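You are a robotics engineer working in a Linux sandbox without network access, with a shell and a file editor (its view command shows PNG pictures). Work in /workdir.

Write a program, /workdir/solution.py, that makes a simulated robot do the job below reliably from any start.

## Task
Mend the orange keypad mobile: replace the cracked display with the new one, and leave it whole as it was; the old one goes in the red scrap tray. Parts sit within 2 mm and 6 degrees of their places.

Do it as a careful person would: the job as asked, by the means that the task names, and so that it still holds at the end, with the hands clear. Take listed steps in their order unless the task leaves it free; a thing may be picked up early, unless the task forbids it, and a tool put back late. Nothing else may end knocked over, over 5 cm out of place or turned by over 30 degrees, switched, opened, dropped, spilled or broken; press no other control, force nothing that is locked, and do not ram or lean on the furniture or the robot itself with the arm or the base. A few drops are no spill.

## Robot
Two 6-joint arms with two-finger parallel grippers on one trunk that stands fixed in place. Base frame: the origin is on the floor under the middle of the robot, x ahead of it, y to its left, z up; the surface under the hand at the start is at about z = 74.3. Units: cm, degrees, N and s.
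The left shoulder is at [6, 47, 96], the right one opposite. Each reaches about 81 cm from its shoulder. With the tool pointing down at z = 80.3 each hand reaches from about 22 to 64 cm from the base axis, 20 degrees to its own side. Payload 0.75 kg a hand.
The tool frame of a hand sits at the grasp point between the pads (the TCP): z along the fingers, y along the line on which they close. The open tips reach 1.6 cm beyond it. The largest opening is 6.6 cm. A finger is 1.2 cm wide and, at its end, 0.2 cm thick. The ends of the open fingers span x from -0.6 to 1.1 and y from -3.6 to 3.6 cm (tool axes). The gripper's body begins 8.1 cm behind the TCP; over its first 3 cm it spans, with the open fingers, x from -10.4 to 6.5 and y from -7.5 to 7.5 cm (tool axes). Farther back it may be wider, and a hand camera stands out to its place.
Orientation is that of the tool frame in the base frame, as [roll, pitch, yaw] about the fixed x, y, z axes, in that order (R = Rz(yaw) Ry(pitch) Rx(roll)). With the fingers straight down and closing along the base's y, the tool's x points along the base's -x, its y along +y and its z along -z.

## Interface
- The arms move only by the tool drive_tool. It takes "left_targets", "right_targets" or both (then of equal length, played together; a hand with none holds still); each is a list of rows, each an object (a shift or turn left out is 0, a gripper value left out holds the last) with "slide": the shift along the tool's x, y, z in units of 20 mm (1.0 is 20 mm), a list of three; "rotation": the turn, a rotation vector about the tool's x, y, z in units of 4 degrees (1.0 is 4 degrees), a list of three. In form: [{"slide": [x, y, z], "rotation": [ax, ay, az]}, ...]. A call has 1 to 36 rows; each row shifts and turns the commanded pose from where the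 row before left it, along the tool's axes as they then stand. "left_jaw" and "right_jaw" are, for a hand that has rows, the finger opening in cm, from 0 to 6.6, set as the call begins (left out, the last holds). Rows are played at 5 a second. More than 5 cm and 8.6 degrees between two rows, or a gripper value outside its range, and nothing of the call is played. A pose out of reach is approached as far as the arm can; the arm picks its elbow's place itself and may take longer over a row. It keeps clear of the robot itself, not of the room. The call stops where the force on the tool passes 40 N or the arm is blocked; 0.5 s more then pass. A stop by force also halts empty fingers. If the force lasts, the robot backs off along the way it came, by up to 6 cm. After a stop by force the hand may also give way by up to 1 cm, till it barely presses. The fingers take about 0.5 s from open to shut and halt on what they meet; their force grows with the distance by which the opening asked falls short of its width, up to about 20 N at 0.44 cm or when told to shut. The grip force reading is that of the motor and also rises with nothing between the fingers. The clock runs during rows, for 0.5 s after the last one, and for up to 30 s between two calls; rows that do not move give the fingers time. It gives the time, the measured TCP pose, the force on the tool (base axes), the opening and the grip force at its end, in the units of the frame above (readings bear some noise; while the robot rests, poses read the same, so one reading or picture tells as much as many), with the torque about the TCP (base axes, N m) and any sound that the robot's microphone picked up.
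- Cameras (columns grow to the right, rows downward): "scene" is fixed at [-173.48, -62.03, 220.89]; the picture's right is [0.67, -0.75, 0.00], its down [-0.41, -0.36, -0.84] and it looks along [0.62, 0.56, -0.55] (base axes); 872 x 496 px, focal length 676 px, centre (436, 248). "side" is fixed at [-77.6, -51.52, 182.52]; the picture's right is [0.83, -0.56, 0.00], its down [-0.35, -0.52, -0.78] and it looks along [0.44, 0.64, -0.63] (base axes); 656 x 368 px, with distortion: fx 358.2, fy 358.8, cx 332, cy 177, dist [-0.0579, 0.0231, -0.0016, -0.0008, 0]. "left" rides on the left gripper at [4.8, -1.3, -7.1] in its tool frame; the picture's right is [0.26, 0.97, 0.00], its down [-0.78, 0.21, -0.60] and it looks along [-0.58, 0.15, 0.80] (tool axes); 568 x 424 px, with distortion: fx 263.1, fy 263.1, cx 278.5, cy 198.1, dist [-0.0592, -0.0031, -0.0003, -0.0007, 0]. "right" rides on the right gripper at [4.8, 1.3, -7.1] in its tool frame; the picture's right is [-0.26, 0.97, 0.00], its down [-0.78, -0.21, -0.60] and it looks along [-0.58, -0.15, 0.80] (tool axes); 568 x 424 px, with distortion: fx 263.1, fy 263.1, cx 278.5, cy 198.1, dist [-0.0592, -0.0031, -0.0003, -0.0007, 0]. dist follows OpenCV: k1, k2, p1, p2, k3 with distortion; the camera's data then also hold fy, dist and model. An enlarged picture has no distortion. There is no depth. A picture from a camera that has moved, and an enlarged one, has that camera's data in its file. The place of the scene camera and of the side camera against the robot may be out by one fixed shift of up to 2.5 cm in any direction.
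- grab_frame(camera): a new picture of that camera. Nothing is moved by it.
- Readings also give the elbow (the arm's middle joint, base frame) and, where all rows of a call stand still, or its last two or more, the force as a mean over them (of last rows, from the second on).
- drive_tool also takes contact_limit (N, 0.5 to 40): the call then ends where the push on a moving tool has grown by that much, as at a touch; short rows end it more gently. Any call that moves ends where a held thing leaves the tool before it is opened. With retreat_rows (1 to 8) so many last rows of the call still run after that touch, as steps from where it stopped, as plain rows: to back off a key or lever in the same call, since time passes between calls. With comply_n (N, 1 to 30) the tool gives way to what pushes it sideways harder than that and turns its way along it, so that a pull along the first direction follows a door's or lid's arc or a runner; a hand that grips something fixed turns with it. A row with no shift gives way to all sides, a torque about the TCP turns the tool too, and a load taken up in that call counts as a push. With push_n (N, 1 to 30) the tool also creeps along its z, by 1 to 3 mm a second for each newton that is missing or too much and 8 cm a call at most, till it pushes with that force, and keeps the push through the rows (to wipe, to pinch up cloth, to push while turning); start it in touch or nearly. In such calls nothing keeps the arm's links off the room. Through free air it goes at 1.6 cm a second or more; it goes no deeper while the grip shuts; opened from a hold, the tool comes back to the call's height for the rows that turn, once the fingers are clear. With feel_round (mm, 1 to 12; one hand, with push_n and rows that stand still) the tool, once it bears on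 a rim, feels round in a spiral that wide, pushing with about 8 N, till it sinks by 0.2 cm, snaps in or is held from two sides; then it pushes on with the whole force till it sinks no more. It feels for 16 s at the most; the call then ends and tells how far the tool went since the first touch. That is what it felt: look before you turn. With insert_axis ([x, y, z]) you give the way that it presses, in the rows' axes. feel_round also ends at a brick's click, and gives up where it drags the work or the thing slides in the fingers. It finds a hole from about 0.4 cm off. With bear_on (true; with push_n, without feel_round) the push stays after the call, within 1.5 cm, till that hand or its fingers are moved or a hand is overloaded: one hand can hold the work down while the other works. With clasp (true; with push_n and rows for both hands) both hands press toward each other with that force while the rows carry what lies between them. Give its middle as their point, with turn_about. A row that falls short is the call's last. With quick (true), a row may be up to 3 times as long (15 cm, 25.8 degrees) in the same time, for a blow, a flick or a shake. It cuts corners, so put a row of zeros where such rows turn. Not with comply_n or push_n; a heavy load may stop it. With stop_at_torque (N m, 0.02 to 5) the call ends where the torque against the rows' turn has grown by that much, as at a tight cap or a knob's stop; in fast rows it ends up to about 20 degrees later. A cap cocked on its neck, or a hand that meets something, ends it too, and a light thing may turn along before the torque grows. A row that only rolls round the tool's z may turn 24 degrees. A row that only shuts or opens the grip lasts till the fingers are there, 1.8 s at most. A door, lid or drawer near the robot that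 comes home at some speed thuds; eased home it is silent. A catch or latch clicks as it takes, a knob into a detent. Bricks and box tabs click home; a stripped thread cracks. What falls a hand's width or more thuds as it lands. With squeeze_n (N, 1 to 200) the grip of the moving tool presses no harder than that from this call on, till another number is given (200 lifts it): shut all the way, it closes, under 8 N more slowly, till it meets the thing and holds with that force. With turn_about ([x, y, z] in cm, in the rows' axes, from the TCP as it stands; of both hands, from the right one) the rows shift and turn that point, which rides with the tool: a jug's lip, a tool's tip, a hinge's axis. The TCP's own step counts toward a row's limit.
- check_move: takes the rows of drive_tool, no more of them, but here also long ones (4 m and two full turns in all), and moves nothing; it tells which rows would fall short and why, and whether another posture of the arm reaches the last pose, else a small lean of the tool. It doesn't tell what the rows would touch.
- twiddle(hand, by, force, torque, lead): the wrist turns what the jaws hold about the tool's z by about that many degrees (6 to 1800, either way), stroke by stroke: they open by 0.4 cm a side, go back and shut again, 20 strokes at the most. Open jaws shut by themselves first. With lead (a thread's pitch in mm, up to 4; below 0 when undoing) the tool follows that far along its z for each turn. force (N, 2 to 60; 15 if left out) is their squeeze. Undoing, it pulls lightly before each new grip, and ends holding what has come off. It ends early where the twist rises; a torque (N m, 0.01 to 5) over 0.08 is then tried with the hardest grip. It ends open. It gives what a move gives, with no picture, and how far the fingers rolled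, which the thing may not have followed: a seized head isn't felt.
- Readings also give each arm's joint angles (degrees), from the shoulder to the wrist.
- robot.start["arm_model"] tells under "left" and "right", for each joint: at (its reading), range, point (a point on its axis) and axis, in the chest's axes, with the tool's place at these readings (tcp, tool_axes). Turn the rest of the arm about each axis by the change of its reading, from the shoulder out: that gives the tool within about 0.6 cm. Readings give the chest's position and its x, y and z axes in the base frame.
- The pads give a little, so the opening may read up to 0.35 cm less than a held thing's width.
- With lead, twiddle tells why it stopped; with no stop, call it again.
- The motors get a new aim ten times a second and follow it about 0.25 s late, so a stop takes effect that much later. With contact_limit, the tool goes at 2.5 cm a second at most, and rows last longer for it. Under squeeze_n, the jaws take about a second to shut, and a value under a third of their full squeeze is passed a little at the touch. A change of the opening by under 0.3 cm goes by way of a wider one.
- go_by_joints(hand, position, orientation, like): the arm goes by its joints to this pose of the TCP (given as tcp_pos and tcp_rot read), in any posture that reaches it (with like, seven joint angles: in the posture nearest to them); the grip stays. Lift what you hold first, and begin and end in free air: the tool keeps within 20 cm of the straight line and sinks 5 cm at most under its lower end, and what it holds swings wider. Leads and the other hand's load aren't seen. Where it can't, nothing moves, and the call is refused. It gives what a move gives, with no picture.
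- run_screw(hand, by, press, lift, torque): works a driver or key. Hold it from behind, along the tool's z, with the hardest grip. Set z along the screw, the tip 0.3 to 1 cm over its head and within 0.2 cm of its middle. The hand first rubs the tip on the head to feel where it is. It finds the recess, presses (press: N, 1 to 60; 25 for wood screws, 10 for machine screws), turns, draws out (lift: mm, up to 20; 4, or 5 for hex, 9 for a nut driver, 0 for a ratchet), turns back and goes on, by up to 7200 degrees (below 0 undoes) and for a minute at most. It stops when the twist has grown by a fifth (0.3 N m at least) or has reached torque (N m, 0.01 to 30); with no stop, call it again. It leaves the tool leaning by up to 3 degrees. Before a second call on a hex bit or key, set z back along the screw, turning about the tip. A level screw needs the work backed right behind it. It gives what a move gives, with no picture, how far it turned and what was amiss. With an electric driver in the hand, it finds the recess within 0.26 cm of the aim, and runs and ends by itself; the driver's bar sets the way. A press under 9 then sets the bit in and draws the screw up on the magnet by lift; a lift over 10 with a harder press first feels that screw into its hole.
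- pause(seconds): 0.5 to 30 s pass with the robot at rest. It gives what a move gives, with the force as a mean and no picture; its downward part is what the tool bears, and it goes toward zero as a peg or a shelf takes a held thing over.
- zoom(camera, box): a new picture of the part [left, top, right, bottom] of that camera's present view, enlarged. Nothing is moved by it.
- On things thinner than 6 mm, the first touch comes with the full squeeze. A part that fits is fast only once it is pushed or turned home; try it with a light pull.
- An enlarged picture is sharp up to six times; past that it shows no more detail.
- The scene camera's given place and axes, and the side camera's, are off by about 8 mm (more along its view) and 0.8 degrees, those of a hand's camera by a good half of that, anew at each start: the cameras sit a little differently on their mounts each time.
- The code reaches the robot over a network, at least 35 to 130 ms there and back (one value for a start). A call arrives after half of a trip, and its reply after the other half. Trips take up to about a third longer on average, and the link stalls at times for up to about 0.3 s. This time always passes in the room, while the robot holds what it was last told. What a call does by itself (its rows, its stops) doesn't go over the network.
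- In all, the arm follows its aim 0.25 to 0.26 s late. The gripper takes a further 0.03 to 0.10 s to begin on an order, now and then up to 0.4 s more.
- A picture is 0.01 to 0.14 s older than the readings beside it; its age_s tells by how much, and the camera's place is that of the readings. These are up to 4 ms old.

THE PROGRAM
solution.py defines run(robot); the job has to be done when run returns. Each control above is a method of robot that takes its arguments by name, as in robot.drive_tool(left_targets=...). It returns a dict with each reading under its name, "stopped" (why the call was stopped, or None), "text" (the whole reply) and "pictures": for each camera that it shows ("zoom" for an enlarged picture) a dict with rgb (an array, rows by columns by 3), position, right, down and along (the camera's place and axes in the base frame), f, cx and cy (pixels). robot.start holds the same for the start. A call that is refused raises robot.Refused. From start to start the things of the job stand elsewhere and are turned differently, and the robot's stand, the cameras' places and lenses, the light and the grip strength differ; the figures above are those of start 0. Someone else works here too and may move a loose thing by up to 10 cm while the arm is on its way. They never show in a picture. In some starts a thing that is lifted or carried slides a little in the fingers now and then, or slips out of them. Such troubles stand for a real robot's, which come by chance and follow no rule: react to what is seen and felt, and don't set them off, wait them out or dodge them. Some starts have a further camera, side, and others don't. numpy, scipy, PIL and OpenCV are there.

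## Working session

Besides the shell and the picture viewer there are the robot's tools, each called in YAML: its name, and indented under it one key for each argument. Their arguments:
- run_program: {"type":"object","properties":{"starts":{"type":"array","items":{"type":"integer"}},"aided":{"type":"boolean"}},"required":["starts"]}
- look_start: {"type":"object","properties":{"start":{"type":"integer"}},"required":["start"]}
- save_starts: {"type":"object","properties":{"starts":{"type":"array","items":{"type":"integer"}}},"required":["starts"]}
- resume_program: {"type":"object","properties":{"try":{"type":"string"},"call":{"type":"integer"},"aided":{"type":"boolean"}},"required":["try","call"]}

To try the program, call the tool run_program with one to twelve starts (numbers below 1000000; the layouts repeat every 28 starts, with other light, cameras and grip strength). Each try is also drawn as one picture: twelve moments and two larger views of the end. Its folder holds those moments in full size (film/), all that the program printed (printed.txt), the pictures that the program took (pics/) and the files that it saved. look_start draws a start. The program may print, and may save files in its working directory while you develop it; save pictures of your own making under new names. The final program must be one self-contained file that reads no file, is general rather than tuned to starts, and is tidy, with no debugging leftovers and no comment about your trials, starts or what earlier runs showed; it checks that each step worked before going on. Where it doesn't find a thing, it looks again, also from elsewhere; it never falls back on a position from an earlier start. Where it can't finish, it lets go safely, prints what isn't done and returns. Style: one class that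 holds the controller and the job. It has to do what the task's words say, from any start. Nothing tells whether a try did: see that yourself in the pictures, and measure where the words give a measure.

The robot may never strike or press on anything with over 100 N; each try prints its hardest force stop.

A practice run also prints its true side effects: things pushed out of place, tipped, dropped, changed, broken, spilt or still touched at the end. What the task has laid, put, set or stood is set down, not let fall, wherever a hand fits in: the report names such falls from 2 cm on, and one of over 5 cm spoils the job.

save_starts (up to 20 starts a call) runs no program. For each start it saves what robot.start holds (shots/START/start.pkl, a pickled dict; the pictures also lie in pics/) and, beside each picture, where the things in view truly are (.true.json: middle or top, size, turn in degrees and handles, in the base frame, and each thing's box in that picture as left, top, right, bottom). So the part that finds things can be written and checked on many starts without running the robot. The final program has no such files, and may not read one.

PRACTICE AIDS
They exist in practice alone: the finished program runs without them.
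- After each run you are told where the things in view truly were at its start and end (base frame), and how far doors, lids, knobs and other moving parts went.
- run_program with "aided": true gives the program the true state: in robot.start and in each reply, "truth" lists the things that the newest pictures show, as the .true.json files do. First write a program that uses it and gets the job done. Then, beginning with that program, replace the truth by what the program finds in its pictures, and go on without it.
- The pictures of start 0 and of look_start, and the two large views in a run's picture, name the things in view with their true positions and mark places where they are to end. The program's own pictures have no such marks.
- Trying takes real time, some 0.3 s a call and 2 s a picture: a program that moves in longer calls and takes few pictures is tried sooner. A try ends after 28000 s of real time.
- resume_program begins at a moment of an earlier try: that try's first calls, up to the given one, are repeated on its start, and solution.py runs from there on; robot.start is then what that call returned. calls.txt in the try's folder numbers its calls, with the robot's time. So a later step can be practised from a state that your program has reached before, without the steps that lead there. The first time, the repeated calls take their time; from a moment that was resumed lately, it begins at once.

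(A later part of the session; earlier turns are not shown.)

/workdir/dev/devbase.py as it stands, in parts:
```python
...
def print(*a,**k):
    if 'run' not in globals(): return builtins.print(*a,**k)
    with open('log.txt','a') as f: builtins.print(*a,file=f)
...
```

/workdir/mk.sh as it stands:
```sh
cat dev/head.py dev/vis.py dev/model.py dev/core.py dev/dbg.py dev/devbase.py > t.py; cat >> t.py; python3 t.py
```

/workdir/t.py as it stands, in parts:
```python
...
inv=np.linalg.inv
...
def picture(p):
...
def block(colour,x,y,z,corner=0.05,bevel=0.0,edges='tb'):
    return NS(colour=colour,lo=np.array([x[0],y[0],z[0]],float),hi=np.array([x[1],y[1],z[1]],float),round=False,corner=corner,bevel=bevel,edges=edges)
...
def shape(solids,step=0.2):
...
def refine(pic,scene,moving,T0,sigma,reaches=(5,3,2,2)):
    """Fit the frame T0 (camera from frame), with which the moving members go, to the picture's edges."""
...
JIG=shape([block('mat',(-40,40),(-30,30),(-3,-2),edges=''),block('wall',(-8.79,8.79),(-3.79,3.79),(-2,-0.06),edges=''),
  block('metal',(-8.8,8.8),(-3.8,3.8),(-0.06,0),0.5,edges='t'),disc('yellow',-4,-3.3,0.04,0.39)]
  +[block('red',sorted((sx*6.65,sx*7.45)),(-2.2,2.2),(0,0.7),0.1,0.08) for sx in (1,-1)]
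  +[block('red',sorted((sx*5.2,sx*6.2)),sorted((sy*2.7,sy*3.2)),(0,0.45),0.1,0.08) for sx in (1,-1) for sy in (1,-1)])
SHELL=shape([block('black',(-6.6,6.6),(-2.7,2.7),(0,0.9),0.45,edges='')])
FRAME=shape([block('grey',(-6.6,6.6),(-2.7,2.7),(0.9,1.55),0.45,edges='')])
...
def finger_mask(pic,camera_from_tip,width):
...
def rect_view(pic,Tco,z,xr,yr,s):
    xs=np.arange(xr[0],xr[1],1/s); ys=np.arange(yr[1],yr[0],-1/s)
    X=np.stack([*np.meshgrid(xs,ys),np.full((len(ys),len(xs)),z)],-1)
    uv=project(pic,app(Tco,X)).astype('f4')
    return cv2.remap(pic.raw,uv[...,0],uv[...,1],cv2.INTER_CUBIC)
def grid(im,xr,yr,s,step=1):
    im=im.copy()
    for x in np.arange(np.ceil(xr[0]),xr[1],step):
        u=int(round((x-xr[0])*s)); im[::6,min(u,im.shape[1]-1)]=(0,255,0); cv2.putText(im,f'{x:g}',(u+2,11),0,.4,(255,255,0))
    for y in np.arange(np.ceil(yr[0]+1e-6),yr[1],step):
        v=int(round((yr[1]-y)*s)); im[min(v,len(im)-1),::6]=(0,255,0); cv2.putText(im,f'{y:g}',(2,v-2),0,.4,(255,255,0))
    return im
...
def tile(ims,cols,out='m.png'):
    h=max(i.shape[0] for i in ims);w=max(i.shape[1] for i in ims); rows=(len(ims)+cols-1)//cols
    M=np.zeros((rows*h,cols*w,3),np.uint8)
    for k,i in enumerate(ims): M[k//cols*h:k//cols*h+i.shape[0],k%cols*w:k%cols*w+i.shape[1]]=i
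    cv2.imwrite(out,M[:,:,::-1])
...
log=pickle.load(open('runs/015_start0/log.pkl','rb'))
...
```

```bash
cd /workdir && cat dev/dbg.py dev/devbase.py dev/e12.py; ls runs/017_start0 | head -50
```

```text
def rect_view(pic,Tco,z,xr,yr,s):
    xs=np.arange(xr[0],xr[1],1/s); ys=np.arange(yr[1],yr[0],-1/s)
    X=np.stack([*np.meshgrid(xs,ys),np.full((len(ys),len(xs)),z)],-1)
    uv=project(pic,app(Tco,X)).astype('f4')
    return cv2.remap(pic.raw,uv[...,0],uv[...,1],cv2.INTER_CUBIC)
def grid(im,xr,yr,s,step=1):
    im=im.copy()
    for x in np.arange(np.ceil(xr[0]),xr[1],step):
        u=int(round((x-xr[0])*s)); im[::6,min(u,im.shape[1]-1)]=(0,255,0); cv2.putText(im,f'{x:g}',(u+2,11),0,.4,(255,255,0))
    for y in np.arange(np.ceil(yr[0]+1e-6),yr[1],step):
        v=int(round((yr[1]-y)*s)); im[min(v,len(im)-1),::6]=(0,255,0); cv2.putText(im,f'{y:g}',(2,v-2),0,.4,(255,255,0))
    return im
def overlay(pic,fits,s=1.0,text='',crop=None):
    im=cv2.resize(pic.raw,None,fx=s,fy=s,interpolation=cv2.INTER_CUBIC)
    if pic.hidden is not None:
        for c in cv2.findContours(pic.hidden,cv2.RETR_LIST,cv2.CHAIN_APPROX_SIMPLE)[0]: cv2.polylines(im,[((c+.5)*s).astype(np.int32)],True,(120,120,0))
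    for k,f in enumerate(fits):
        if not hasattr(f,'e'): continue
        for uv,n,r,res,g in zip(f.e.uv,f.e.n,f.r,f.res,f.good):
            p=((uv+n*(r-res)+.5)*s-.5).round().astype(int)
            cv2.circle(im,tuple(map(int,p)),1 if s>1.4 else 0,((0,255,0),(0,255,255))[k%2] if g else (255,0,255),-1)
    if crop: im=im[int(crop[1]*s):int(crop[3]*s),int(crop[0]*s):int(crop[2]*s)].copy()
    cv2.putText(im,text,(3,14),0,.45,(255,255,0))
    return im
def tile(ims,cols,out='m.png'):
    h=max(i.shape[0] for i in ims);w=max(i.shape[1] for i in ims); rows=(len(ims)+cols-1)//cols
    M=np.zeros((rows*h,cols*w,3),np.uint8)
    for k,i in enumerate(ims): M[k//cols*h:k//cols*h+i.shape[0],k%cols*w:k%cols*w+i.shape[1]]=i
    cv2.imwrite(out,M[:,:,::-1])
from scipy.optimize import least_squares
def pnp(pic,T0,X,uv):
    r=least_squares(lambda x:(project(pic,app(T0@twist(x),X))-uv).ravel(),np.zeros(6))
    return T0@twist(r.x)
def tune(views,fixed=(),sig=0.15,thr=0.012,prior_pose=None):
    """views: (pic,scene,moving,fit). Joint linear fit of poses and of the solids' bounds; prints corrections."""
    cols={}; rows=[]; n=6*len(views)
    for v,(pic,scene,moving,f) in enumerate(views):
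        e=f.e; Jp=edge_jacobian(pic,e,f.T)
        for k in moving:
            sh,T=scene[k]; m=np.flatnonzero((e.key[:,0]==k)&f.found&(np.abs(f.res)<2.5))
            Jt=edge_jacobian(pic,e,T)[:,:3]
            for i in m:
                s=e.key[i,1]; a=np.clip((sh.P[e.key[i,2]]-sh.lo[s])/(sh.hi[s]-sh.lo[s]),0,1); a[2]=round(a[2])
                if (sh.hi[s]-sh.lo[s])[2]<0.02: a[2]=1
                key=(id(sh),s)
                if key not in cols: cols[key]=(n,sh,s); n+=6
                rows.append((v,Jp[i],cols[key][0],np.r_[Jt[i]*(1-a),Jt[i]*a],f.res[i]))
    A=np.zeros((len(rows),n)); b=np.array([r[4] for r in rows])
    for i,(v,jp,c,js,_) in enumerate(rows): A[i,6*v:6*v+6]=jp; A[i,c:c+6]=js
    pr=np.full(n,1/sig**2); pr[:6*len(views)]=np.tile([1,1,1,.1,.1,.1] if prior_pose is None else 1/np.array(prior_pose)**2,len(views))
    for sh,s,ii in fixed:
        if (id(sh),s) in cols: pr[cols[(id(sh),s)][0]+np.array(ii)]=1e8
    x=np.zeros(n)
    for sc in (1.5,.8,.5,.5):
        w=1/(1+((b-A@x)/sc)**2)**2/0.6**2; H=A.T@(A*w[:,None])+np.diag(pr); x=np.linalg.solve(H,A.T@(w*b))
    sd=np.sqrt(np.diag(inv(H))); print('median |res|',np.median(np.abs(b)).round(3),'->',np.median(np.abs(b-A@x)).round(3))
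    names={id(v):k for k,v in globals().items() if isinstance(v,NS)}
    for (c,sh,s) in sorted(cols.values(),key=lambda t:(id(t[1]),t[2])):
        old=np.r_[sh.lo[s],sh.hi[s]]; o=[0,3,1,4,2,5]
        print(names.get(id(sh)),s,sh.solids[s].colour,int((np.abs(A[:,c:c+6]).sum(1)>0).sum()),' '.join(('xyz'[k//2]+':' if k%2==0 else '')+(f'{old[j]:.2f}'+('?' if sd[c+j]>0.05 else '' if abs(x[c+j])<thr else f'>{old[j]+x[c+j]:.2f}')) for k,j in enumerate(o)))
import pickle,time,base64,zlib
np.set_printoptions(precision=3,suppress=True,linewidth=200)
import builtins
def print(*a,**k):
    if 'run' not in globals(): return builtins.print(*a,**k)
    with open('log.txt','a') as f: builtins.print(*a,file=f)
class Counted:
    def __init__(self,robot,n=0): self.r=robot; self.n=n; self.start=robot.start; self.Refused=robot.Refused
    def __getattr__(self,name):
        f=getattr(self.r,name)
        def call(**k):
            self.n+=1
            return f(**k)
        return call
class Dev(Base):
    def __init__(self,robot,state=None):
        self.log=[]; self.nshown=0; self.cks={}
        if state is None: super().__init__(Counted(robot))
        else:
            d=pickle.loads(zlib.decompress(base64.b64decode(state)))
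            self.robot=Counted(robot,d.pop('ncall')); self.__dict__.update(d)
            for n,p in self.parts.items(): p.shape=SHAPES[n]
    def ck(self,name):
        d={k:v for k,v in self.__dict__.items() if k not in ('robot','log','cks')}
        d['reply']={k:v for k,v in d['reply'].items() if k not in ('pictures','truth')}
        d['parts']={n:NS(**{k:v for k,v in vars(p).items() if k!='shape'}) for n,p in self.parts.items()}
        d['ncall']=self.robot.n
        self.cks[name]=(self.robot.n,base64.b64encode(zlib.compress(pickle.dumps(d))).decode()); print('CK',name,'call',self.robot.n)
    def note(self,arm,tag):
        r=self.reply
        self.log.append(dict(tag=tag,side=arm.side,q=arm.q.copy(),qc=inverse(arm.chain,arm.aim,arm.q),tip=self.tip(arm),r={k:v for k,v in r.items() if k!='pictures'}))
        extra=[l for l in r['text'].split('\n') if not l.startswith(('left_','right_','time','chest','stops so far','left joints','right joints'))]
        if r.get('stopped') or extra: print('  !',r['time'],r.get('stopped'),extra)
    def snap(self,arm,box=None):
        pic=super().snap(arm,box)
        self.log.append(dict(tag='pic',side=arm.side,pic=dict(rgb=pic.raw,f=pic.f[0],fy=pic.f[1],cx=pic.c[0]+.5,cy=pic.c[1]+.5,dist=pic.k,position=pic.given[:3,3],right=pic.given[:3,0],down=pic.given[:3,1],along=pic.given[:3,2]),q=arm.q.copy(),w=arm.width,mount=arm.mount.copy(),tip=self.tip(arm),time=self.reply['time'],
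          parts={n:p.T.copy() for n,p in self.parts.items()},truth=self.lasttruth))
        return pic
    def shown(self,pic,fits,tag):
        self.nshown+=1
        cv2.imwrite(f'v{self.nshown:03d}.jpg',overlay(pic,fits,1,f'{self.nshown} {tag} t={self.reply["time"]}')[:,:,::-1])
    def st(self,arm,tag=''):
        T=self.tip(arm); print(f'{tag} t={self.reply["time"]} tip',T[:3,3].round(2),'w',arm.width,self.reply[arm.side+'_grip_force'],'F',arm.force,'e',(inverse(arm.chain,arm.aim,arm.q)-arm.q).round(1))
    def true(self):
        tr=self.lasttruth; out={}
        for t in (tr.get('things',[]) if isinstance(tr,dict) else tr or []):
            for key,word in (('cover','back cover'),('frame','middle frame'),('board','main board'),('battery','battery'),('speaker','speaker'),('camera','camera module'),('old','cracked'),('new','new display'),('shell','front shell'),('tray','scrap tray')):
                if 'centre' in t and word in t['name']: out[key]=t
        return out
    def truth(self,*names):
        o=np.array(self.origin)
        print('   T',' | '.join(f"{k} {o[1]-t['centre'][1]:.1f},{t['centre'][0]-o[0]:.1f} z{t['foot_top_z'][0]-76.3:.1f}..{t['foot_top_z'][1]-76.3:.1f} y{t['yaw']+90:.0f} t{t.get('tilt')}" for k,t in self.true().items() if (k in names if names else k not in ('shell','tray','new'))))
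    def aid(self):
        self.lasttruth=self.robot.start['truth']; self.origin=self.true()['shell']['centre'][:2]; self.x[:4]=[*self.origin,76.3,-90]
    def dump(self):
        pickle.dump(self.log,open('log.pkl','wb')); pickle.dump(self.cks,open('cks.pkl','wb'))
def goto(S,arm,G,tol=.12,tries=3,step=.6,**k):
    for _ in range(tries):
        S.glide(arm,[G],step,**k)
        if np.abs(S.tip(arm)[:3,3]-G[:3,3]).max()<tol: break
def views(S,L,ps=(((1,0,6),15),((3,0,3.5),15),((-2,0,3.5),30),((3,-4,5),15),((3,4,5),15))):
    for p,t in ps:
        S.glide(L,[grip_pose(1,t,p)],jaw=6.6); S.fix(L,S.snap(L),[],.5); S.truth() if p==ps[0][0] else 0; S.snap(L,(130,0,450,260))
def move(S,L,name,x,z,w,zb,to,lift=1.5,floor=-2):
    print('MOVE',name)
    o=min(w+1.0,6.6)
    S.glide(L,[grip_pose(1,15,(x,0,z+1.5))],jaw=o); S.fix(L,S.snap(L),[],.3)
    goto(S,L,grip_pose(1,15,(x,0,z))); S.st(L,'down')
    S.play(L,[forward(L.chain,L.q+L.sag)]*5,0); S.st(L,'shut'); G=S.tip(L); z=G[2,3]; S.snap(L); S.snap(L,(130,0,450,320))
    S.glide(L,[pose(None,(0,0,lift))@G],.3); S.st(L,'up')
    S.snap(L); S.truth(name,'frame')
    zt=z-zb+floor
    S.glide(L,[grip_pose(1,15,(*to,z+lift)),grip_pose(1,15,(*to,zt+.8))])
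    S.glide(L,[grip_pose(1,15,(*to,zt-.1))],.3); S.st(L,'set')
    S.play(L,[forward(L.chain,L.q+L.sag)]*3,o); S.snap(L)
    S.glide(L,[grip_pose(1,15,(*to,0.5))],.6); S.snap(L); S.snap(L,(130,0,450,320))
    S.glide(L,[grip_pose(1,15,(*to,4))],jaw=6.6); S.snap(L,(130,0,450,320)); S.truth(name)
def run(robot):
    S=Dev(robot,STATE); L=S.arms['left']; R=S.arms['right']
    try:
        views(S,L)
        move(S,L,'battery',-2.82,1.7,4,1.0,(8.5,-17))
        move(S,L,'speaker',3.37,1.7,3,1.0,(-11,-2))
        move(S,L,'camera',5.2,1.7,1.2,1.0,(-11,3)); views(S,L); S.ck('frame')
        move(S,L,'frame',0,.9,5.4,.33,(-5,-9.3),lift=1.8); del S.parts['frame']; views(S,L); S.ck('board')
        move(S,L,'board',1.15,1.15,3,.9,(-4,8),lift=1.2); views(S,L); S.ck('old')
        move(S,L,'old',3.2,.5,4.2,.3,(7,-9.5),lift=1.5); views(S,L); S.ck('empty')
    finally: S.dump()
calls.txt
cks.pkl
film
film.png
log.pkl
log.txt
pics
printed.txt
solution.py
v005.jpg
v006.jpg
v007.jpg
v008.jpg
v009.jpg
v010.jpg
v011.jpg
v012.jpg
v013.jpg
v014.jpg
v015.jpg
v016.jpg
v017.jpg
v018.jpg
v019.jpg
v020.jpg
v021.jpg
v022.jpg
v023.jpg
v024.jpg
v025.jpg
v026.jpg
v027.jpg
v028.jpg
v029.jpg
v030.jpg
v031.jpg
v032.jpg
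v033.jpg
v034.jpg
v035.jpg
```

```bash
cd /workdir && cat runs/017_start0/log.txt | cut -c1-260 | head -120; sh mk.sh <<'E'
L=pickle.load(open('runs/017_start0/log.pkl','rb'))
P=[l for l in L if l['tag']=='pic']
for i,p in enumerate(P): print(i,p['time'],p['pic']['rgb'].shape[:2],round(p['pic']['f']),p['tip'][:3,3].round(1),p['w'],end=' | ')
E
```

```text
fix left share 0.87 n 228 jump [ 0.    0.01 -0.02  0.    0.02  0.03] tip [ 0.91 -0.11  5.92]
   T board 0.0,0.0 z0.9..1.4 y0 t0 | battery -2.8,0.0 z1.0..2.1 y0 t0 | speaker 3.4,0.0 z1.0..2.0 y0 t0 | camera 5.2,0.0 z1.0..2.0 y0 t0 | frame 0.0,0.0 z0.3..1.8 y0 t0 | cover -1.8,-16.9 z-2.0..-1.1 y0 t0
fix left share 0.88 n 243 jump [-0.1   0.01 -0.04 -0.06  0.05  0.05] tip [2.9  0.04 3.39]
fix left share 0.89 n 199 jump [ 0.02 -0.04  0.06 -0.06 -0.    0.04] tip [-2.18  0.29  3.68]
fix left share 0.92 n 196 jump [-0.07  0.04 -0.05  0.11 -0.06 -0.03] tip [ 2.98 -4.14  4.8 ]
fix left share 0.89 n 183 jump [ 0.05 -0.02  0.01 -0.04 -0.12  0.03] tip [2.83 4.12 4.98]
MOVE battery
fix left share 0.84 n 118 jump [ 0.08 -0.02 -0.01 -0.04 -0.05 -0.01] tip [-2.65  0.09  3.15]
down t=45.8 tip [-2.77 -0.02  1.73] w 5.01 0.0 F [ 1.2 -1.3  1.2] e [-0.1 -0.2 -0.3  0.2 -0.  -0.1]
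shut t=47.3 tip [-2.74 -0.01  1.69] w 3.92 20.1 F [ 4.1 -3.4  0.9] e [-0.  -1.3 -0.5 -0.1  0.1  0.1]
up t=49.5 tip [-2.81 -0.01  3.09] w 3.92 19.8 F [ 0.4  0.2 -4.8] e [ 0.  -2.4 -0.9 -0.1  0.2  0.4]
   T battery -2.9,0.0 z2.4..3.5 y0 t0 | frame 0.0,0.0 z0.3..1.8 y0 t0
set t=55.2 tip [  8.64 -16.92  -1.34] w 3.92 19.2 F [-3.6  6.3  4.9] e [-0.  -0.5 -0.5 -0.1 -0.7  0. ]
   T battery 8.5,-16.9 z-2.0..-1.0 y0 t0
MOVE speaker
fix left share 0.81 n 166 jump [-0.06 -0.02  0.01 -0.09  0.01  0.07] tip [ 3.21 -0.03  3.26]
down t=66.4 tip [3.43 0.23 1.65] w 4.0 0.1 F [ 7.  -6.8 -1.5] e [ 0.3 -2.6  0.6 -0.   0.1  0.4]
shut t=68.0 tip [3.49 0.03 1.65] w 2.93 20.1 F [-2.5  2.5 -0.6] e [-0.2 -1.2 -0.6  0.  -0.1 -0.1]
up t=70.1 tip [3.58 0.11 2.95] w 2.93 20.3 F [ 3.  -2.2 -3.1] e [ 0.1 -2.8 -0.3 -0.3  0.1  0.5]
   T speaker 3.6,0.1 z2.4..3.4 y0 t0 | frame 0.0,0.0 z0.3..1.8 y0 t0
set t=75.2 tip [-10.89  -1.92  -1.4 ] w 2.93 20.0 F [-4.2  2.9  2.5] e [-0.1 -0.4 -0.2  0.2 -0.5 -0.1]
   T speaker -10.9,-1.9 z-2.0..-1.0 y0 t0
MOVE camera
fix left share 0.61 n 119 jump [-0.03  0.03  0.    0.02  0.02  0.03] tip [5.22 0.09 3.13]
down t=85.2 tip [ 5.21 -0.03  1.64] w 2.19 0.1 F [ 7.8 -8.6 -0.8] e [-0.1 -2.  -0.6 -0.1  0.1  0.4]
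shut t=86.8 tip [ 5.18 -0.06  1.63] w 1.11 19.9 F [ 3.8 -3.  -0.3] e [-0.  -1.  -1.1  0.   0.4 -0.2]
up t=89.0 tip [ 5.17 -0.13  2.95] w 1.11 19.8 F [ 1.3 -1.7 -3.9] e [-0.  -2.2 -1.3 -0.2  0.6  0.4]
   T camera 5.1,-0.1 z2.3..3.3 y0 t1 | frame 0.0,0.0 z0.3..1.8 y0 t0
set t=94.1 tip [-11.01   3.17  -1.42] w 1.11 19.7 F [-6.   3.6  5.6] e [ 0.2 -0.6 -0.2 -0.  -0.9 -0.2]
   T camera -11.0,3.2 z-2.0..-1.1 y0 t0
fix left share 0.78 n 214 jump [ 0.    0.01 -0.03  0.02  0.03 -0.04] tip [ 1.12 -0.05  5.94]
   T board 0.0,0.0 z0.9..1.3 y0 t0 | battery 8.5,-16.9 z-2.0..-1.0 y0 t0 | speaker -10.9,-1.9 z-2.0..-1.0 y0 t0 | camera -11.0,3.2 z-2.0..-1.1 y0 t0 | frame 0.0,0.0 z0.3..1.8 y0 t0 | cover -1.8,-16.9 z-2.0..-1.1 y0 t0
fix left share 0.80 n 221 jump [ 0.    0.02  0.03 -0.01 -0.01  0.01] tip [ 3.15 -0.08  3.4 ]
fix left share 0.89 n 203 jump [ 0.02 -0.04  0.03 -0.06  0.04  0.  ] tip [-1.9   0.32  3.71]
fix left share 0.83 n 182 jump [-0.04  0.05 -0.02  0.15 -0.06 -0.02] tip [ 3.12 -4.12  4.94]
fix left share 0.71 n 162 jump [ 0.01 -0.02  0.   -0.09 -0.09 -0.  ] tip [2.96 4.26 4.61]
CK frame call 109
MOVE frame
fix left share 0.87 n 162 jump [ 0.06 -0.03 -0.01  0.01  0.04 -0.06] tip [ 0.49 -0.14  2.36]
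down t=114.2 tip [-0.01 -0.12  0.59] w 6.61 0.1 F [ 1.5 -1.4 -3.2] e [-0.  -2.6 -0.3  0.2  0.1 -0.1]
  ! 115.7 None ['heard: pop']
shut t=115.7 tip [ 0.03 -0.06  0.67] w 5.37 19.7 F [-2.6  2.2  0.1] e [ 0.  -1.3 -0.4  0.  -0.1 -0.1]
up t=118.1 tip [0.13 0.11 2.26] w 5.37 20.1 F [-0.3  0.5 -3.8] e [ 0.  -3.   0.2 -0.  -0.2  0.3]
   T frame 0.2,0.1 z1.9..3.4 y0 t0
set t=122.8 tip [-4.96 -9.35 -1.72] w 5.37 19.8 F [-5.4  6.   5.1] e [ 0.1 -0.4 -0.4 -0.4 -0.7  0.2]
   T frame -5.0,-9.4 z-2.0..-0.6 y0 t0
fix left share 0.82 n 231 jump [ 0.05  0.05 -0.    0.1   0.   -0.01] tip [0.97 0.13 5.93]
   T board 0.0,0.0 z0.9..1.3 y0 t0 | battery 8.5,-16.9 z-2.0..-1.0 y0 t0 | speaker -10.9,-1.9 z-2.0..-1.0 y0 t0 | camera -11.0,3.2 z-2.0..-1.1 y0 t0 | frame -5.0,-9.4 z-2.0..-0.6 y0 t0 | cover -1.8,-16.9 z-2.0..-1.1 y0 t0
fix left share 0.80 n 265 jump [ 0.02 -0.04  0.01 -0.03  0.11  0.02] tip [3.16 0.04 3.44]
fix left share 0.90 n 206 jump [-0.08 -0.03  0.05  0.03  0.09 -0.02] tip [-2.27  0.34  3.42]
fix left share 0.77 n 212 jump [ 0.05  0.03 -0.03  0.12 -0.16 -0.04] tip [ 3.15 -3.97  4.91]
fix left share 0.80 n 250 jump [ 0.02 -0.04 -0.06 -0.11  0.09  0.  ] tip [2.87 4.27 4.76]
CK board call 143
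MOVE board
fix left share 0.79 n 148 jump [ 0.01  0.    0.02 -0.01 -0.04  0.06] tip [1.45 0.07 2.5 ]
down t=142.5 tip [ 1.23 -0.09  1.22] w 3.96 0.0 F [ 4.5 -5.2 -2.9] e [-0.3 -2.3  0.3  0.1 -0.3 -0.4]
shut t=144.1 tip [ 1.22 -0.04  1.26] w 3.01 20.2 F [-1.   2.4  0.3] e [ 0.  -1.3 -0.4  0.1 -0.1  0.1]
up t=146.1 tip [1.27 0.09 2.42] w 3.01 20.1 F [ 2.8 -1.4 -3.1] e [ 0.  -2.7 -0.   0.  -0.3  0.1]
   T board 0.0,0.1 z2.1..2.6 y0 t0 | frame -5.0,-9.4 z-2.0..-0.6 y0 t0
set t=150.3 tip [-3.91  8.23 -1.7 ] w 3.01 20.2 F [-8.6  6.8  3.6] e [ 0.2 -0.9  0.2 -0.5 -0.9  0.1]
   T board -5.1,8.2 z-2.0..-1.6 y0 t0
fix left share 0.85 n 242 jump [-0.01  0.04 -0.01  0.07  0.05 -0.04] tip [1.21 0.1  5.75]
   T board -5.1,8.2 z-2.0..-1.6 y0 t0 | battery 8.5,-16.9 z-2.0..-1.0 y0 t0 | speaker -10.9,-1.9 z-2.0..-1.0 y0 t0 | camera -11.0,3.2 z-2.0..-1.1 y0 t0 | frame -5.0,-9.4 z-2.0..-0.6 y0 t0 | cover -1.8,-16.9 z-2.0..-1.1 y0 t0 | old 3.2,0.0 z0.3..0.8 y0 t0
fix left share 0.81 n 272 jump [ 0.01 -0.02  0.02 -0.02  0.05 -0.01] tip [ 3.1 -0.   3.5]
fix left share 0.90 n 212 jump [-0.04 -0.02  0.05  0.01  0.07 -0.08] tip [-1.99  0.28  3.55]
fix left share 0.78 n 213 jump [ 0.05  0.03 -0.05  0.1  -0.15 -0.02] tip [ 3.15 -4.14  4.91]
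fix left share 0.81 n 253 jump [ 0.01  0.   -0.04 -0.1   0.1   0.07] tip [2.87 4.29 4.71]
CK old call 176
MOVE old
fix left share 0.72 n 190 jump [-0.02 -0.02  0.04 -0.03 -0.02  0.08] tip [ 3.36 -0.03  1.84]
down t=168.9 tip [ 3.22 -0.02  0.51] w 5.18 0.1 F [-3.6  3.4  7.2] e [-0.  -0.5  0.4 -0.2 -0.8  0.3]
shut t=170.5 tip [ 3.26 -0.    0.52] w 4.11 19.8 F [-1.   0.7  0.3] e [ 0.  -1.4 -0.4 -0.1 -0.1  0. ]
up t=172.7 tip [ 3.26 -0.03  1.76] w 4.11 19.8 F [ 0.  -0.5 -4.1] e [ 0.  -3.1  0.4 -0.2 -0.9  0.3]
   T frame -5.0,-9.4 z-2.0..-0.6 y0 t0 | old 3.2,0.0 z1.6..2.2 y0 t1
set t=177.0 tip [ 7.15 -9.6  -1.79] w 4.11 19.9 F [-3.6  4.9  4.5] e [-0.3 -0.3 -0.5 -0.2 -0.4 -0.1]
   T old 7.0,-9.6 z-2.0..-1.5 y0 t0
fix left share 0.81 n 250 jump [-0.01  0.   -0.02  0.01  0.05 -0.05] tip [1.11 0.08 5.98]
   T board -5.1,8.2 z-2.0..-1.6 y0 t0 | battery 8.5,-16.9 z-2.0..-1.0 y0 t0 | speaker -10.9,-1.9 z-2.0..-1.0 y0 t0 | camera -11.0,3.2 z-2.0..-1.1 y0 t0 | frame -5.0,-9.4 z-2.0..-0.6 y0 t0 | cover -1.8,-16.9 z-2.0..-1.1 y0 t0 | old 7.0,-9.6 z-2.0..-1.5 y0 t0
fix left share 0.81 n 266 jump [ 0.03  0.    0.   -0.01 -0.    0.02] tip [ 3.1  -0.11  3.46]
fix left share 0.90 n 212 jump [-0.06 -0.01  0.05  0.04  0.07 -0.03] tip [-2.09  0.33  3.68]
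fix left share 0.76 n 206 jump [ 0.01  0.01 -0.08  0.02 -0.13 -0.03] tip [ 3.08 -4.17  4.76]
fix left share 0.79 n 250 jump [ 0.02 -0.   -0.01 -0.15  0.01 -0.  ] tip [2.81 4.3  4.8 ]
CK empty call 208
0 34.0 (424, 568) 263 [ 0.9 -0.1  5.9] 6.61 | 1 34.0 (421, 568) 399 [ 0.9 -0.1  5.9] 6.61 | 2 35.7 (424, 568) 263 [3.  0.  3.4] 6.61 | 3 35.7 (421, 568) 399 [2.9 0.  3.4] 6.61 | 4 37.6 (424, 568) 263 [-2.2  0.3  3.6] 6.61 | 5 37.6 (421, 568) 399 [-2.2  0.3  3.7] 6.61 | 6 39.7 (424, 568) 263 [ 3.  -4.2  4.8] 6.61 | 7 39.7 (421, 568) 399 [ 3.  -4.1  4.8] 6.61 | 8 42.0 (424, 568) 263 [2.8 4.1 5. ] 6.61 | 9 42.0 (421, 568) 399 [2.8 4.1 5. ] 6.61 | 10 44.2 (424, 568) 263 [-2.7  0.1  3.2] 5.01 | 11 47.3 (424, 568) 263 [-2.7 -0.   1.7] 3.92 | 12 47.3 (421, 568) 325 [-2.7 -0.   1.7] 3.92 | 13 49.5 (424, 568) 263 [-2.8 -0.   3.1] 3.92 | 14 56.3 (424, 568) 263 [  8.7 -16.9  -1.4] 5.01 | 15 58.1 (424, 568) 263 [  8.6 -16.9   0.6] 5.01 | 16 58.1 (421, 568) 325 [  8.6 -16.9   0.6] 5.01 | 17 59.6 (421, 568) 325 [  8.6 -16.8   4.1] 6.61 | 18 63.1 (424, 568) 263 [ 3.3 -0.   3.2] 4.0 | 19 68.0 (424, 568) 263 [3.5 0.  1.7] 2.93 | 20 68.0 (421, 568) 325 [3.5 0.  1.7] 2.93 | 21 70.1 (424, 568) 263 [3.6 0.1 2.9] 2.93 | 22 76.4 (424, 568) 263 [-10.9  -1.8  -1.3] 4.01 | 23 78.0 (424, 568) 263 [-11.   -1.9   0.7] 4.01 | 24 78.0 (421, 568) 325 [-11.   -1.9   0.7] 4.01 | 25 79.6 (421, 568) 325 [-10.9  -1.8   4.2] 6.61 | 26 82.8 (424, 568) 263 [5.3 0.1 3.1] 2.21 | 27 86.8 (424, 568) 263 [ 5.2 -0.1  1.6] 1.11 | 28 86.8 (421, 568) 325 [ 5.2 -0.1  1.6] 1.11 | 29 89.0 (424, 568) 263 [ 5.2 -0.1  3. ] 1.11 | 30 95.2 (424, 568) 263 [-11.    3.2  -1.4] 2.19 | 31 96.9 (424, 568) 263 [-11.    3.1   0.6] 2.19 | 32 96.9 (421, 568) 325 [-11.    3.1   0.6] 2.19 | 33 98.4 (421, 568) 325 [-11.    3.3   4. ] 6.61 | 34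 101.1 (424, 568) 263 [ 1.1 -0.1  6. ] 6.61 | 35 101.1 (421, 568) 399 [ 1.1 -0.1  5.9] 6.61 | 36 102.7 (424, 568) 263 [ 3.1 -0.1  3.4] 6.61 | 37 102.7 (421, 568) 399 [ 3.1 -0.1  3.4] 6.61 | 38 104.6 (424, 568) 263 [-1.9  0.4  3.7] 6.61 | 39 104.6 (421, 568) 399 [-1.9  0.3  3.7] 6.61 | 40 106.7 (424, 568) 263 [ 3.2 -4.2  5. ] 6.61 | 41 106.7 (421, 568) 399 [ 3.1 -4.1  4.9] 6.61 | 42 109.0 (424, 568) 263 [3.  4.3 4.6] 6.61 | 43 109.0 (421, 568) 399 [3.  4.3 4.6] 6.61 | 44 110.9 (424, 568) 263 [ 0.4 -0.1  2.4] 6.61 | 45 115.7 (424, 568) 263 [ 0.  -0.1  0.7] 5.37 | 46 115.7 (421, 568) 325 [ 0.  -0.1  0.7] 5.37 | 47 118.1 (424, 568) 263 [0.1 0.1 2.3] 5.37 | 48 124.0 (424, 568) 263 [-4.9 -9.3 -1.7] 6.36 | 49 125.7 (424, 568) 263 [-5.  -9.3  0.7] 6.36 | 50 125.7 (421, 568) 325 [-5.  -9.3  0.7] 6.36 | 51 127.3 (421, 568) 325 [-4.8 -9.2  4.1] 6.36 | 52 129.7 (424, 568) 263 [0.9 0.1 5.9] 6.36 | 53 129.7 (421, 568) 399 [1.  0.1 5.9] 6.36 | 54 131.4 (424, 568) 263 [3.1 0.1 3.4] 6.36 | 55 131.4 (421, 568) 399 [3.2 0.  3.4] 6.36 | 56 133.4 (424, 568) 263 [-2.2  0.4  3.4] 6.36 | 57 133.4 (421, 568) 399 [-2.3  0.3  3.4] 6.36 | 58 135.7 (424, 568) 263 [ 3.1 -4.   4.9] 6.36 | 59 135.7 (421, 568) 399 [ 3.2 -4.   4.9] 6.36 | 60 138.3 (424, 568) 263 [2.9 4.3 4.8] 6.36 | 61 138.3 (421, 568) 399 [2.9 4.3 4.8] 6.36 | 62 140.2 (424, 568) 263 [1.4 0.1 2.5] 3.96 | 63 144.1 (424, 568) 263 [ 1.2 -0.   1.3] 3.01 | 64 144.1 (421, 568) 325 [ 1.2 -0.   1.3] 3.01 | 65 146.1 (424, 568) 263 [1.3 0.1 2.4] 3.01 | 66 151.5 (424, 568) 263 [-3.7  8.4 -1.3] 4.01 | 67 153.4 (424, 568) 263 [-4.   8.   0.2] 4.01 | 68 153.4 (421, 568) 325 [-4.   8.   0.2] 4.01 | 69 155.0 (421, 568) 325 [-4.   8.1  3.7] 6.61 | 70 157.3 (424, 568) 263 [1.2 0.1 5.8] 6.61 | 71 157.3 (421, 568) 399 [1.2 0.1 5.8] 6.61 | 72 158.7 (424, 568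) 263 [3.1 0.  3.5] 6.61 | 73 158.7 (421, 568) 399 [ 3.1 -0.   3.5] 6.61 | 74 160.9 (424, 568) 263 [-1.9  0.3  3.5] 6.61 | 75 160.9 (421, 568) 399 [-2.   0.3  3.6] 6.61 | 76 163.1 (424, 568) 263 [ 3.1 -4.2  5. ] 6.61 | 77 163.1 (421, 568) 399 [ 3.1 -4.1  4.9] 6.61 | 78 165.4 (424, 568) 263 [2.9 4.3 4.8] 6.61 | 79 165.4 (421, 568) 399 [2.9 4.3 4.7] 6.61 | 80 167.3 (424, 568) 263 [ 3.4 -0.   1.8] 5.21 | 81 170.5 (424, 568) 263 [ 3.3 -0.   0.5] 4.11 | 82 170.5 (421, 568) 325 [ 3.3 -0.   0.5] 4.11 | 83 172.7 (424, 568) 263 [ 3.3 -0.   1.8] 4.11 | 84 178.1 (424, 568) 263 [ 7.1 -9.6 -1.8] 5.19 | 85 179.8 (424, 568) 263 [ 6.9 -9.6  0.2] 5.19 | 86 179.8 (421, 568) 325 [ 6.9 -9.6  0.2] 5.19 | 87 181.3 (421, 568) 325 [ 7.2 -9.4  4. ] 6.6 | 88 183.8 (424, 568) 263 [1.1 0.1 6. ] 6.6 | 89 183.8 (421, 568) 399 [1.1 0.1 6. ] 6.6 | 90 185.5 (424, 568) 263 [ 3.1 -0.1  3.5] 6.6 | 91 185.5 (421, 568) 399 [ 3.1 -0.1  3.5] 6.6 | 92 187.4 (424, 568) 263 [-2.   0.3  3.6] 6.6 | 93 187.4 (421, 568) 399 [-2.1  0.3  3.7] 6.6 | 94 189.5 (424, 568) 263 [ 3.1 -4.2  4.8] 6.6 | 95 189.5 (421, 568) 399 [ 3.1 -4.2  4.8] 6.6 | 96 191.8 (424, 568) 263 [2.8 4.3 4.8] 6.6 | 97 191.8 (421, 568) 399 [2.8 4.3 4.8] 6.6 | 
```

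View /workdir/runs/017_start0/film.png

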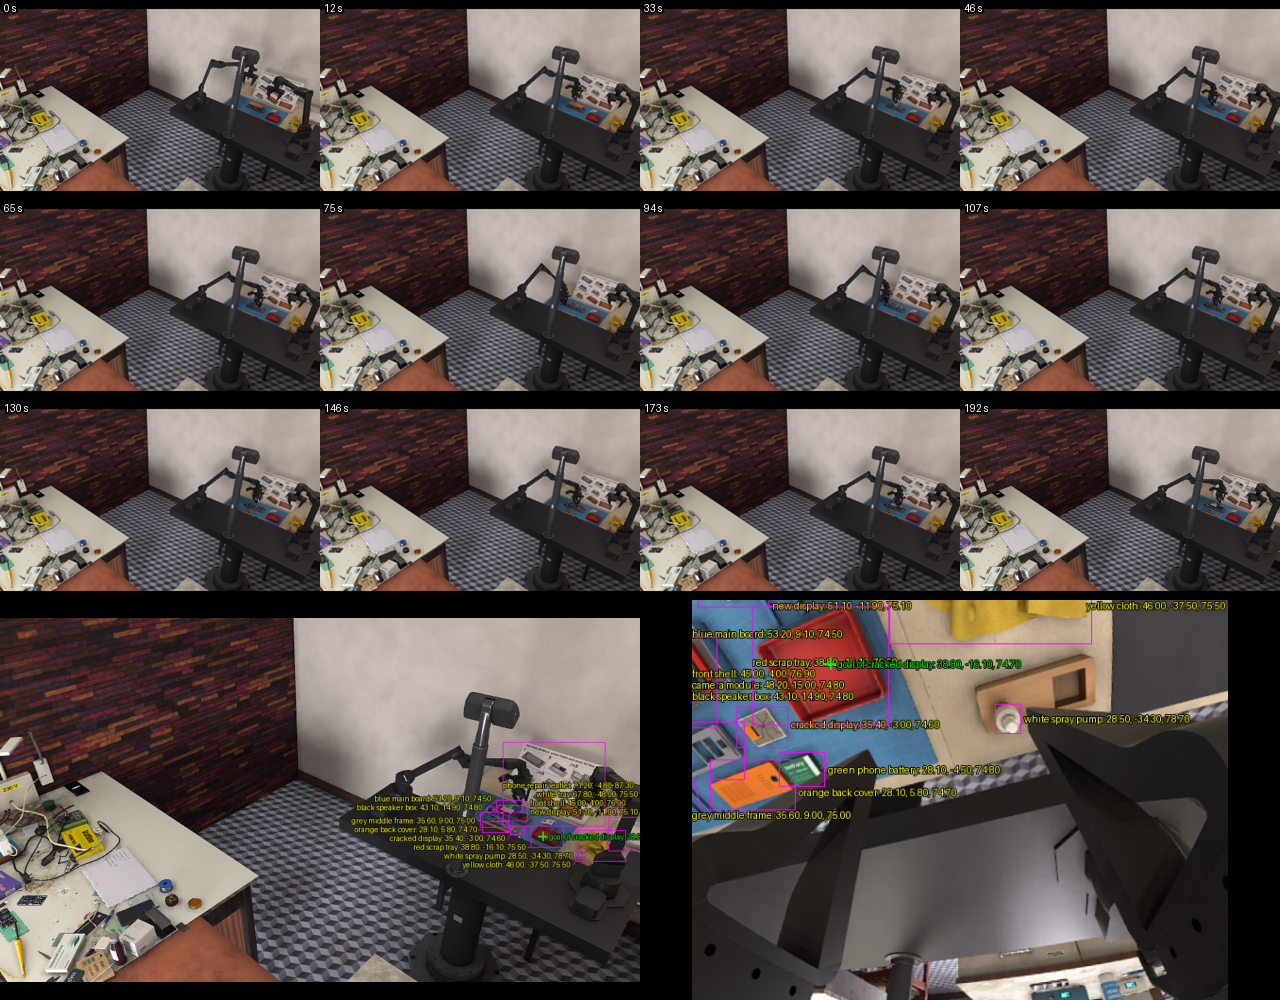

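```bash
cd /workdir && cat > dev/ld.py <<'E'
def loadpics(run):
    L=pickle.load(open(glob.glob(f'runs/{run}*/log.pkl')[0],'rb')); out=[]
    for l in L:
        if l['tag']!='pic': continue
        pic=picture(l['pic']); pic.l=l; pic.C=inv(l['tip']@l['mount']); pic.hidden=finger_mask(pic,inv(l['mount']),l['w']); out.append(pic)
    return out
import glob
E
sed -i 's#dev/devbase.py > t.py#dev/devbase.py dev/ld.py > t.py#' mk.sh
sh mk.sh <<'E'
P=loadpics('017_start0')
tile([P[i].raw[::-1,::-1] for i in (3,37,55,73,91,39)],2)
E
```

```text
(no output)
```

View /workdir/m.png

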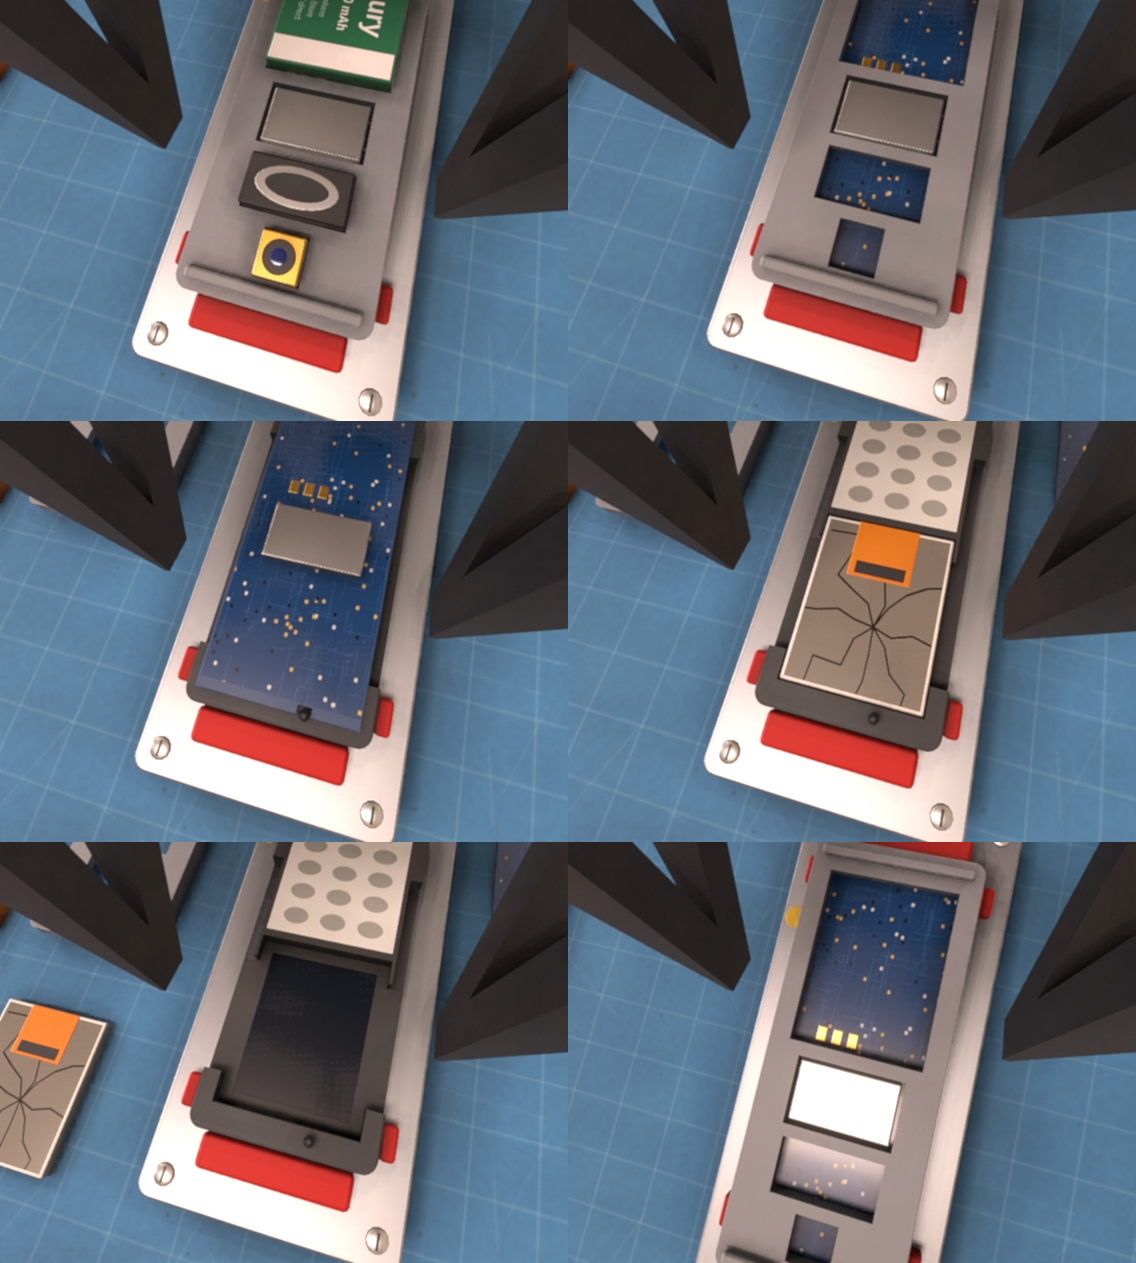

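```bash
cd /workdir && sh mk.sh <<'E'
P=loadpics('017_start0')
def R(i,z,xr=(-7.6,7.6),yr=(-3.4,3.4),s=85):
    pic=P[i]; C=refine(pic,[(JIG,pic.C),(SHELL,pic.C),(FRAME,pic.C)],[0],pic.C,[.05]*3+[.2]*3,(3,2)).T
    return grid(rect_view(pic,C,z,xr,yr,s),xr,yr,s)
tile([R(35,1.5),R(39,1.5)],1)
E
```

```text
(no output)
```

View /workdir/m.png

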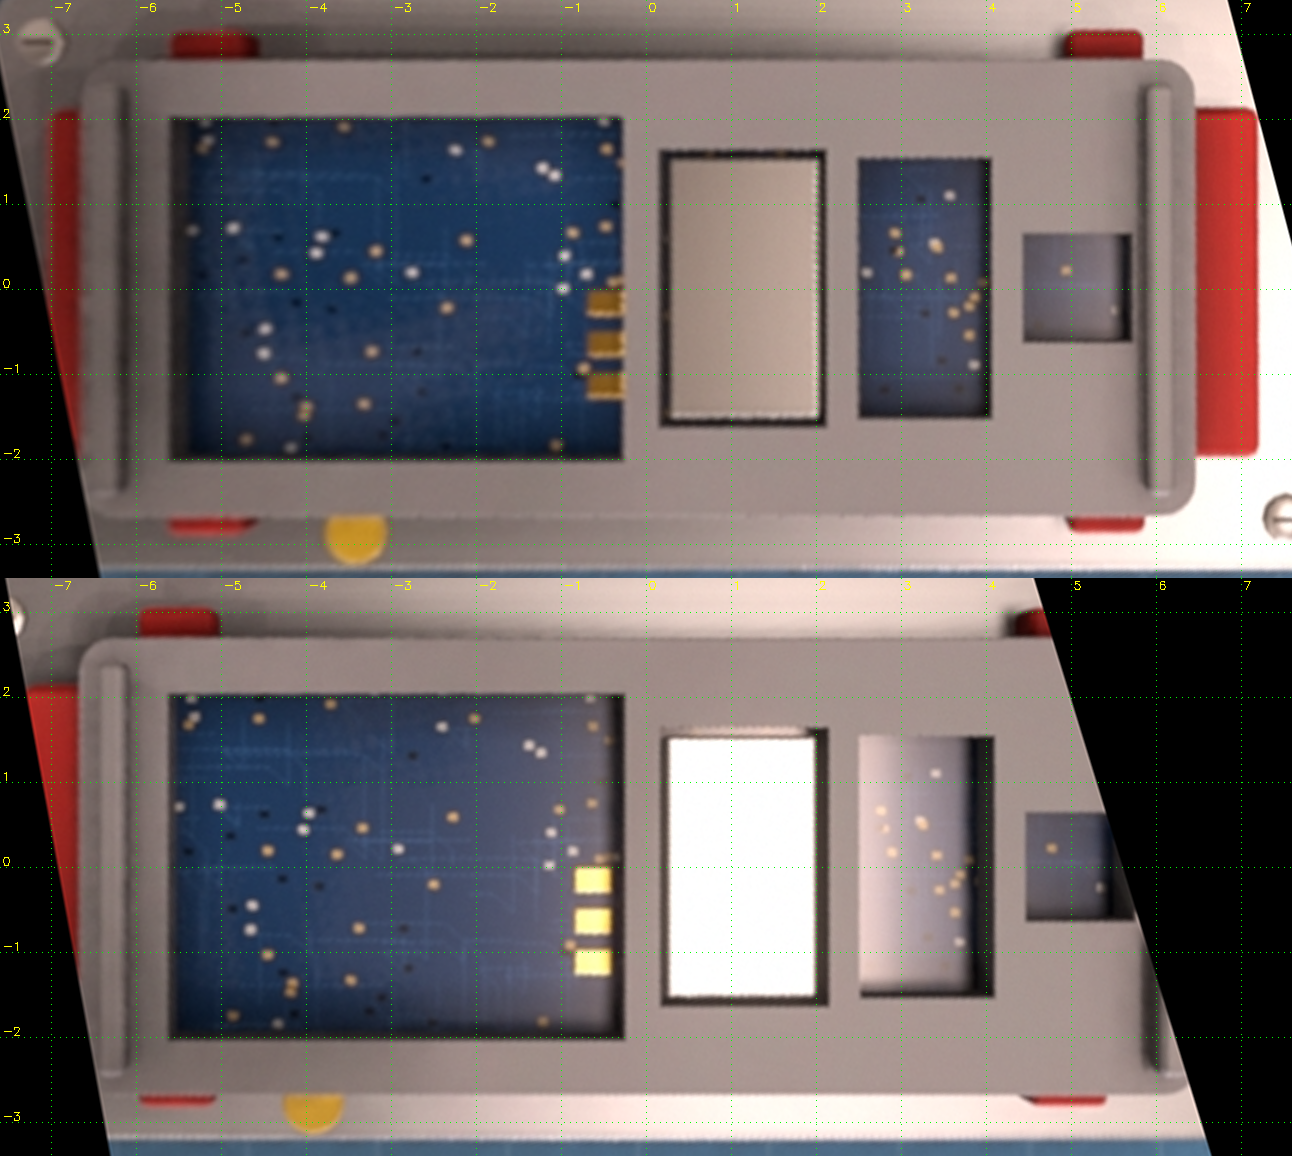

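```bash
cd /workdir && cat >> dev/ld.py <<'E'
def RV(pic,z,xr=(-7.6,7.6),yr=(-3.4,3.4),s=85,gamma=1):
    C=refine(pic,[(JIG,pic.C),(shape([block('black',(-6.6,6.6),(-2.7,2.7),(0,.9),edges='')]),pic.C)],[0],pic.C,[.05]*3+[.2]*3,(3,2)).T
    im=rect_view(pic,C,z,xr,yr,s); im=(255*(im/255.)**gamma).astype(np.uint8)
    return grid(im,xr,yr,s)
E
sh mk.sh <<'E'
P=loadpics('017_start0')
tile([RV(P[53],1.0,gamma=.7),RV(P[71],.8,gamma=.7),RV(P[89],.9,gamma=.55)],1)
E
```

```text
(no output)
```

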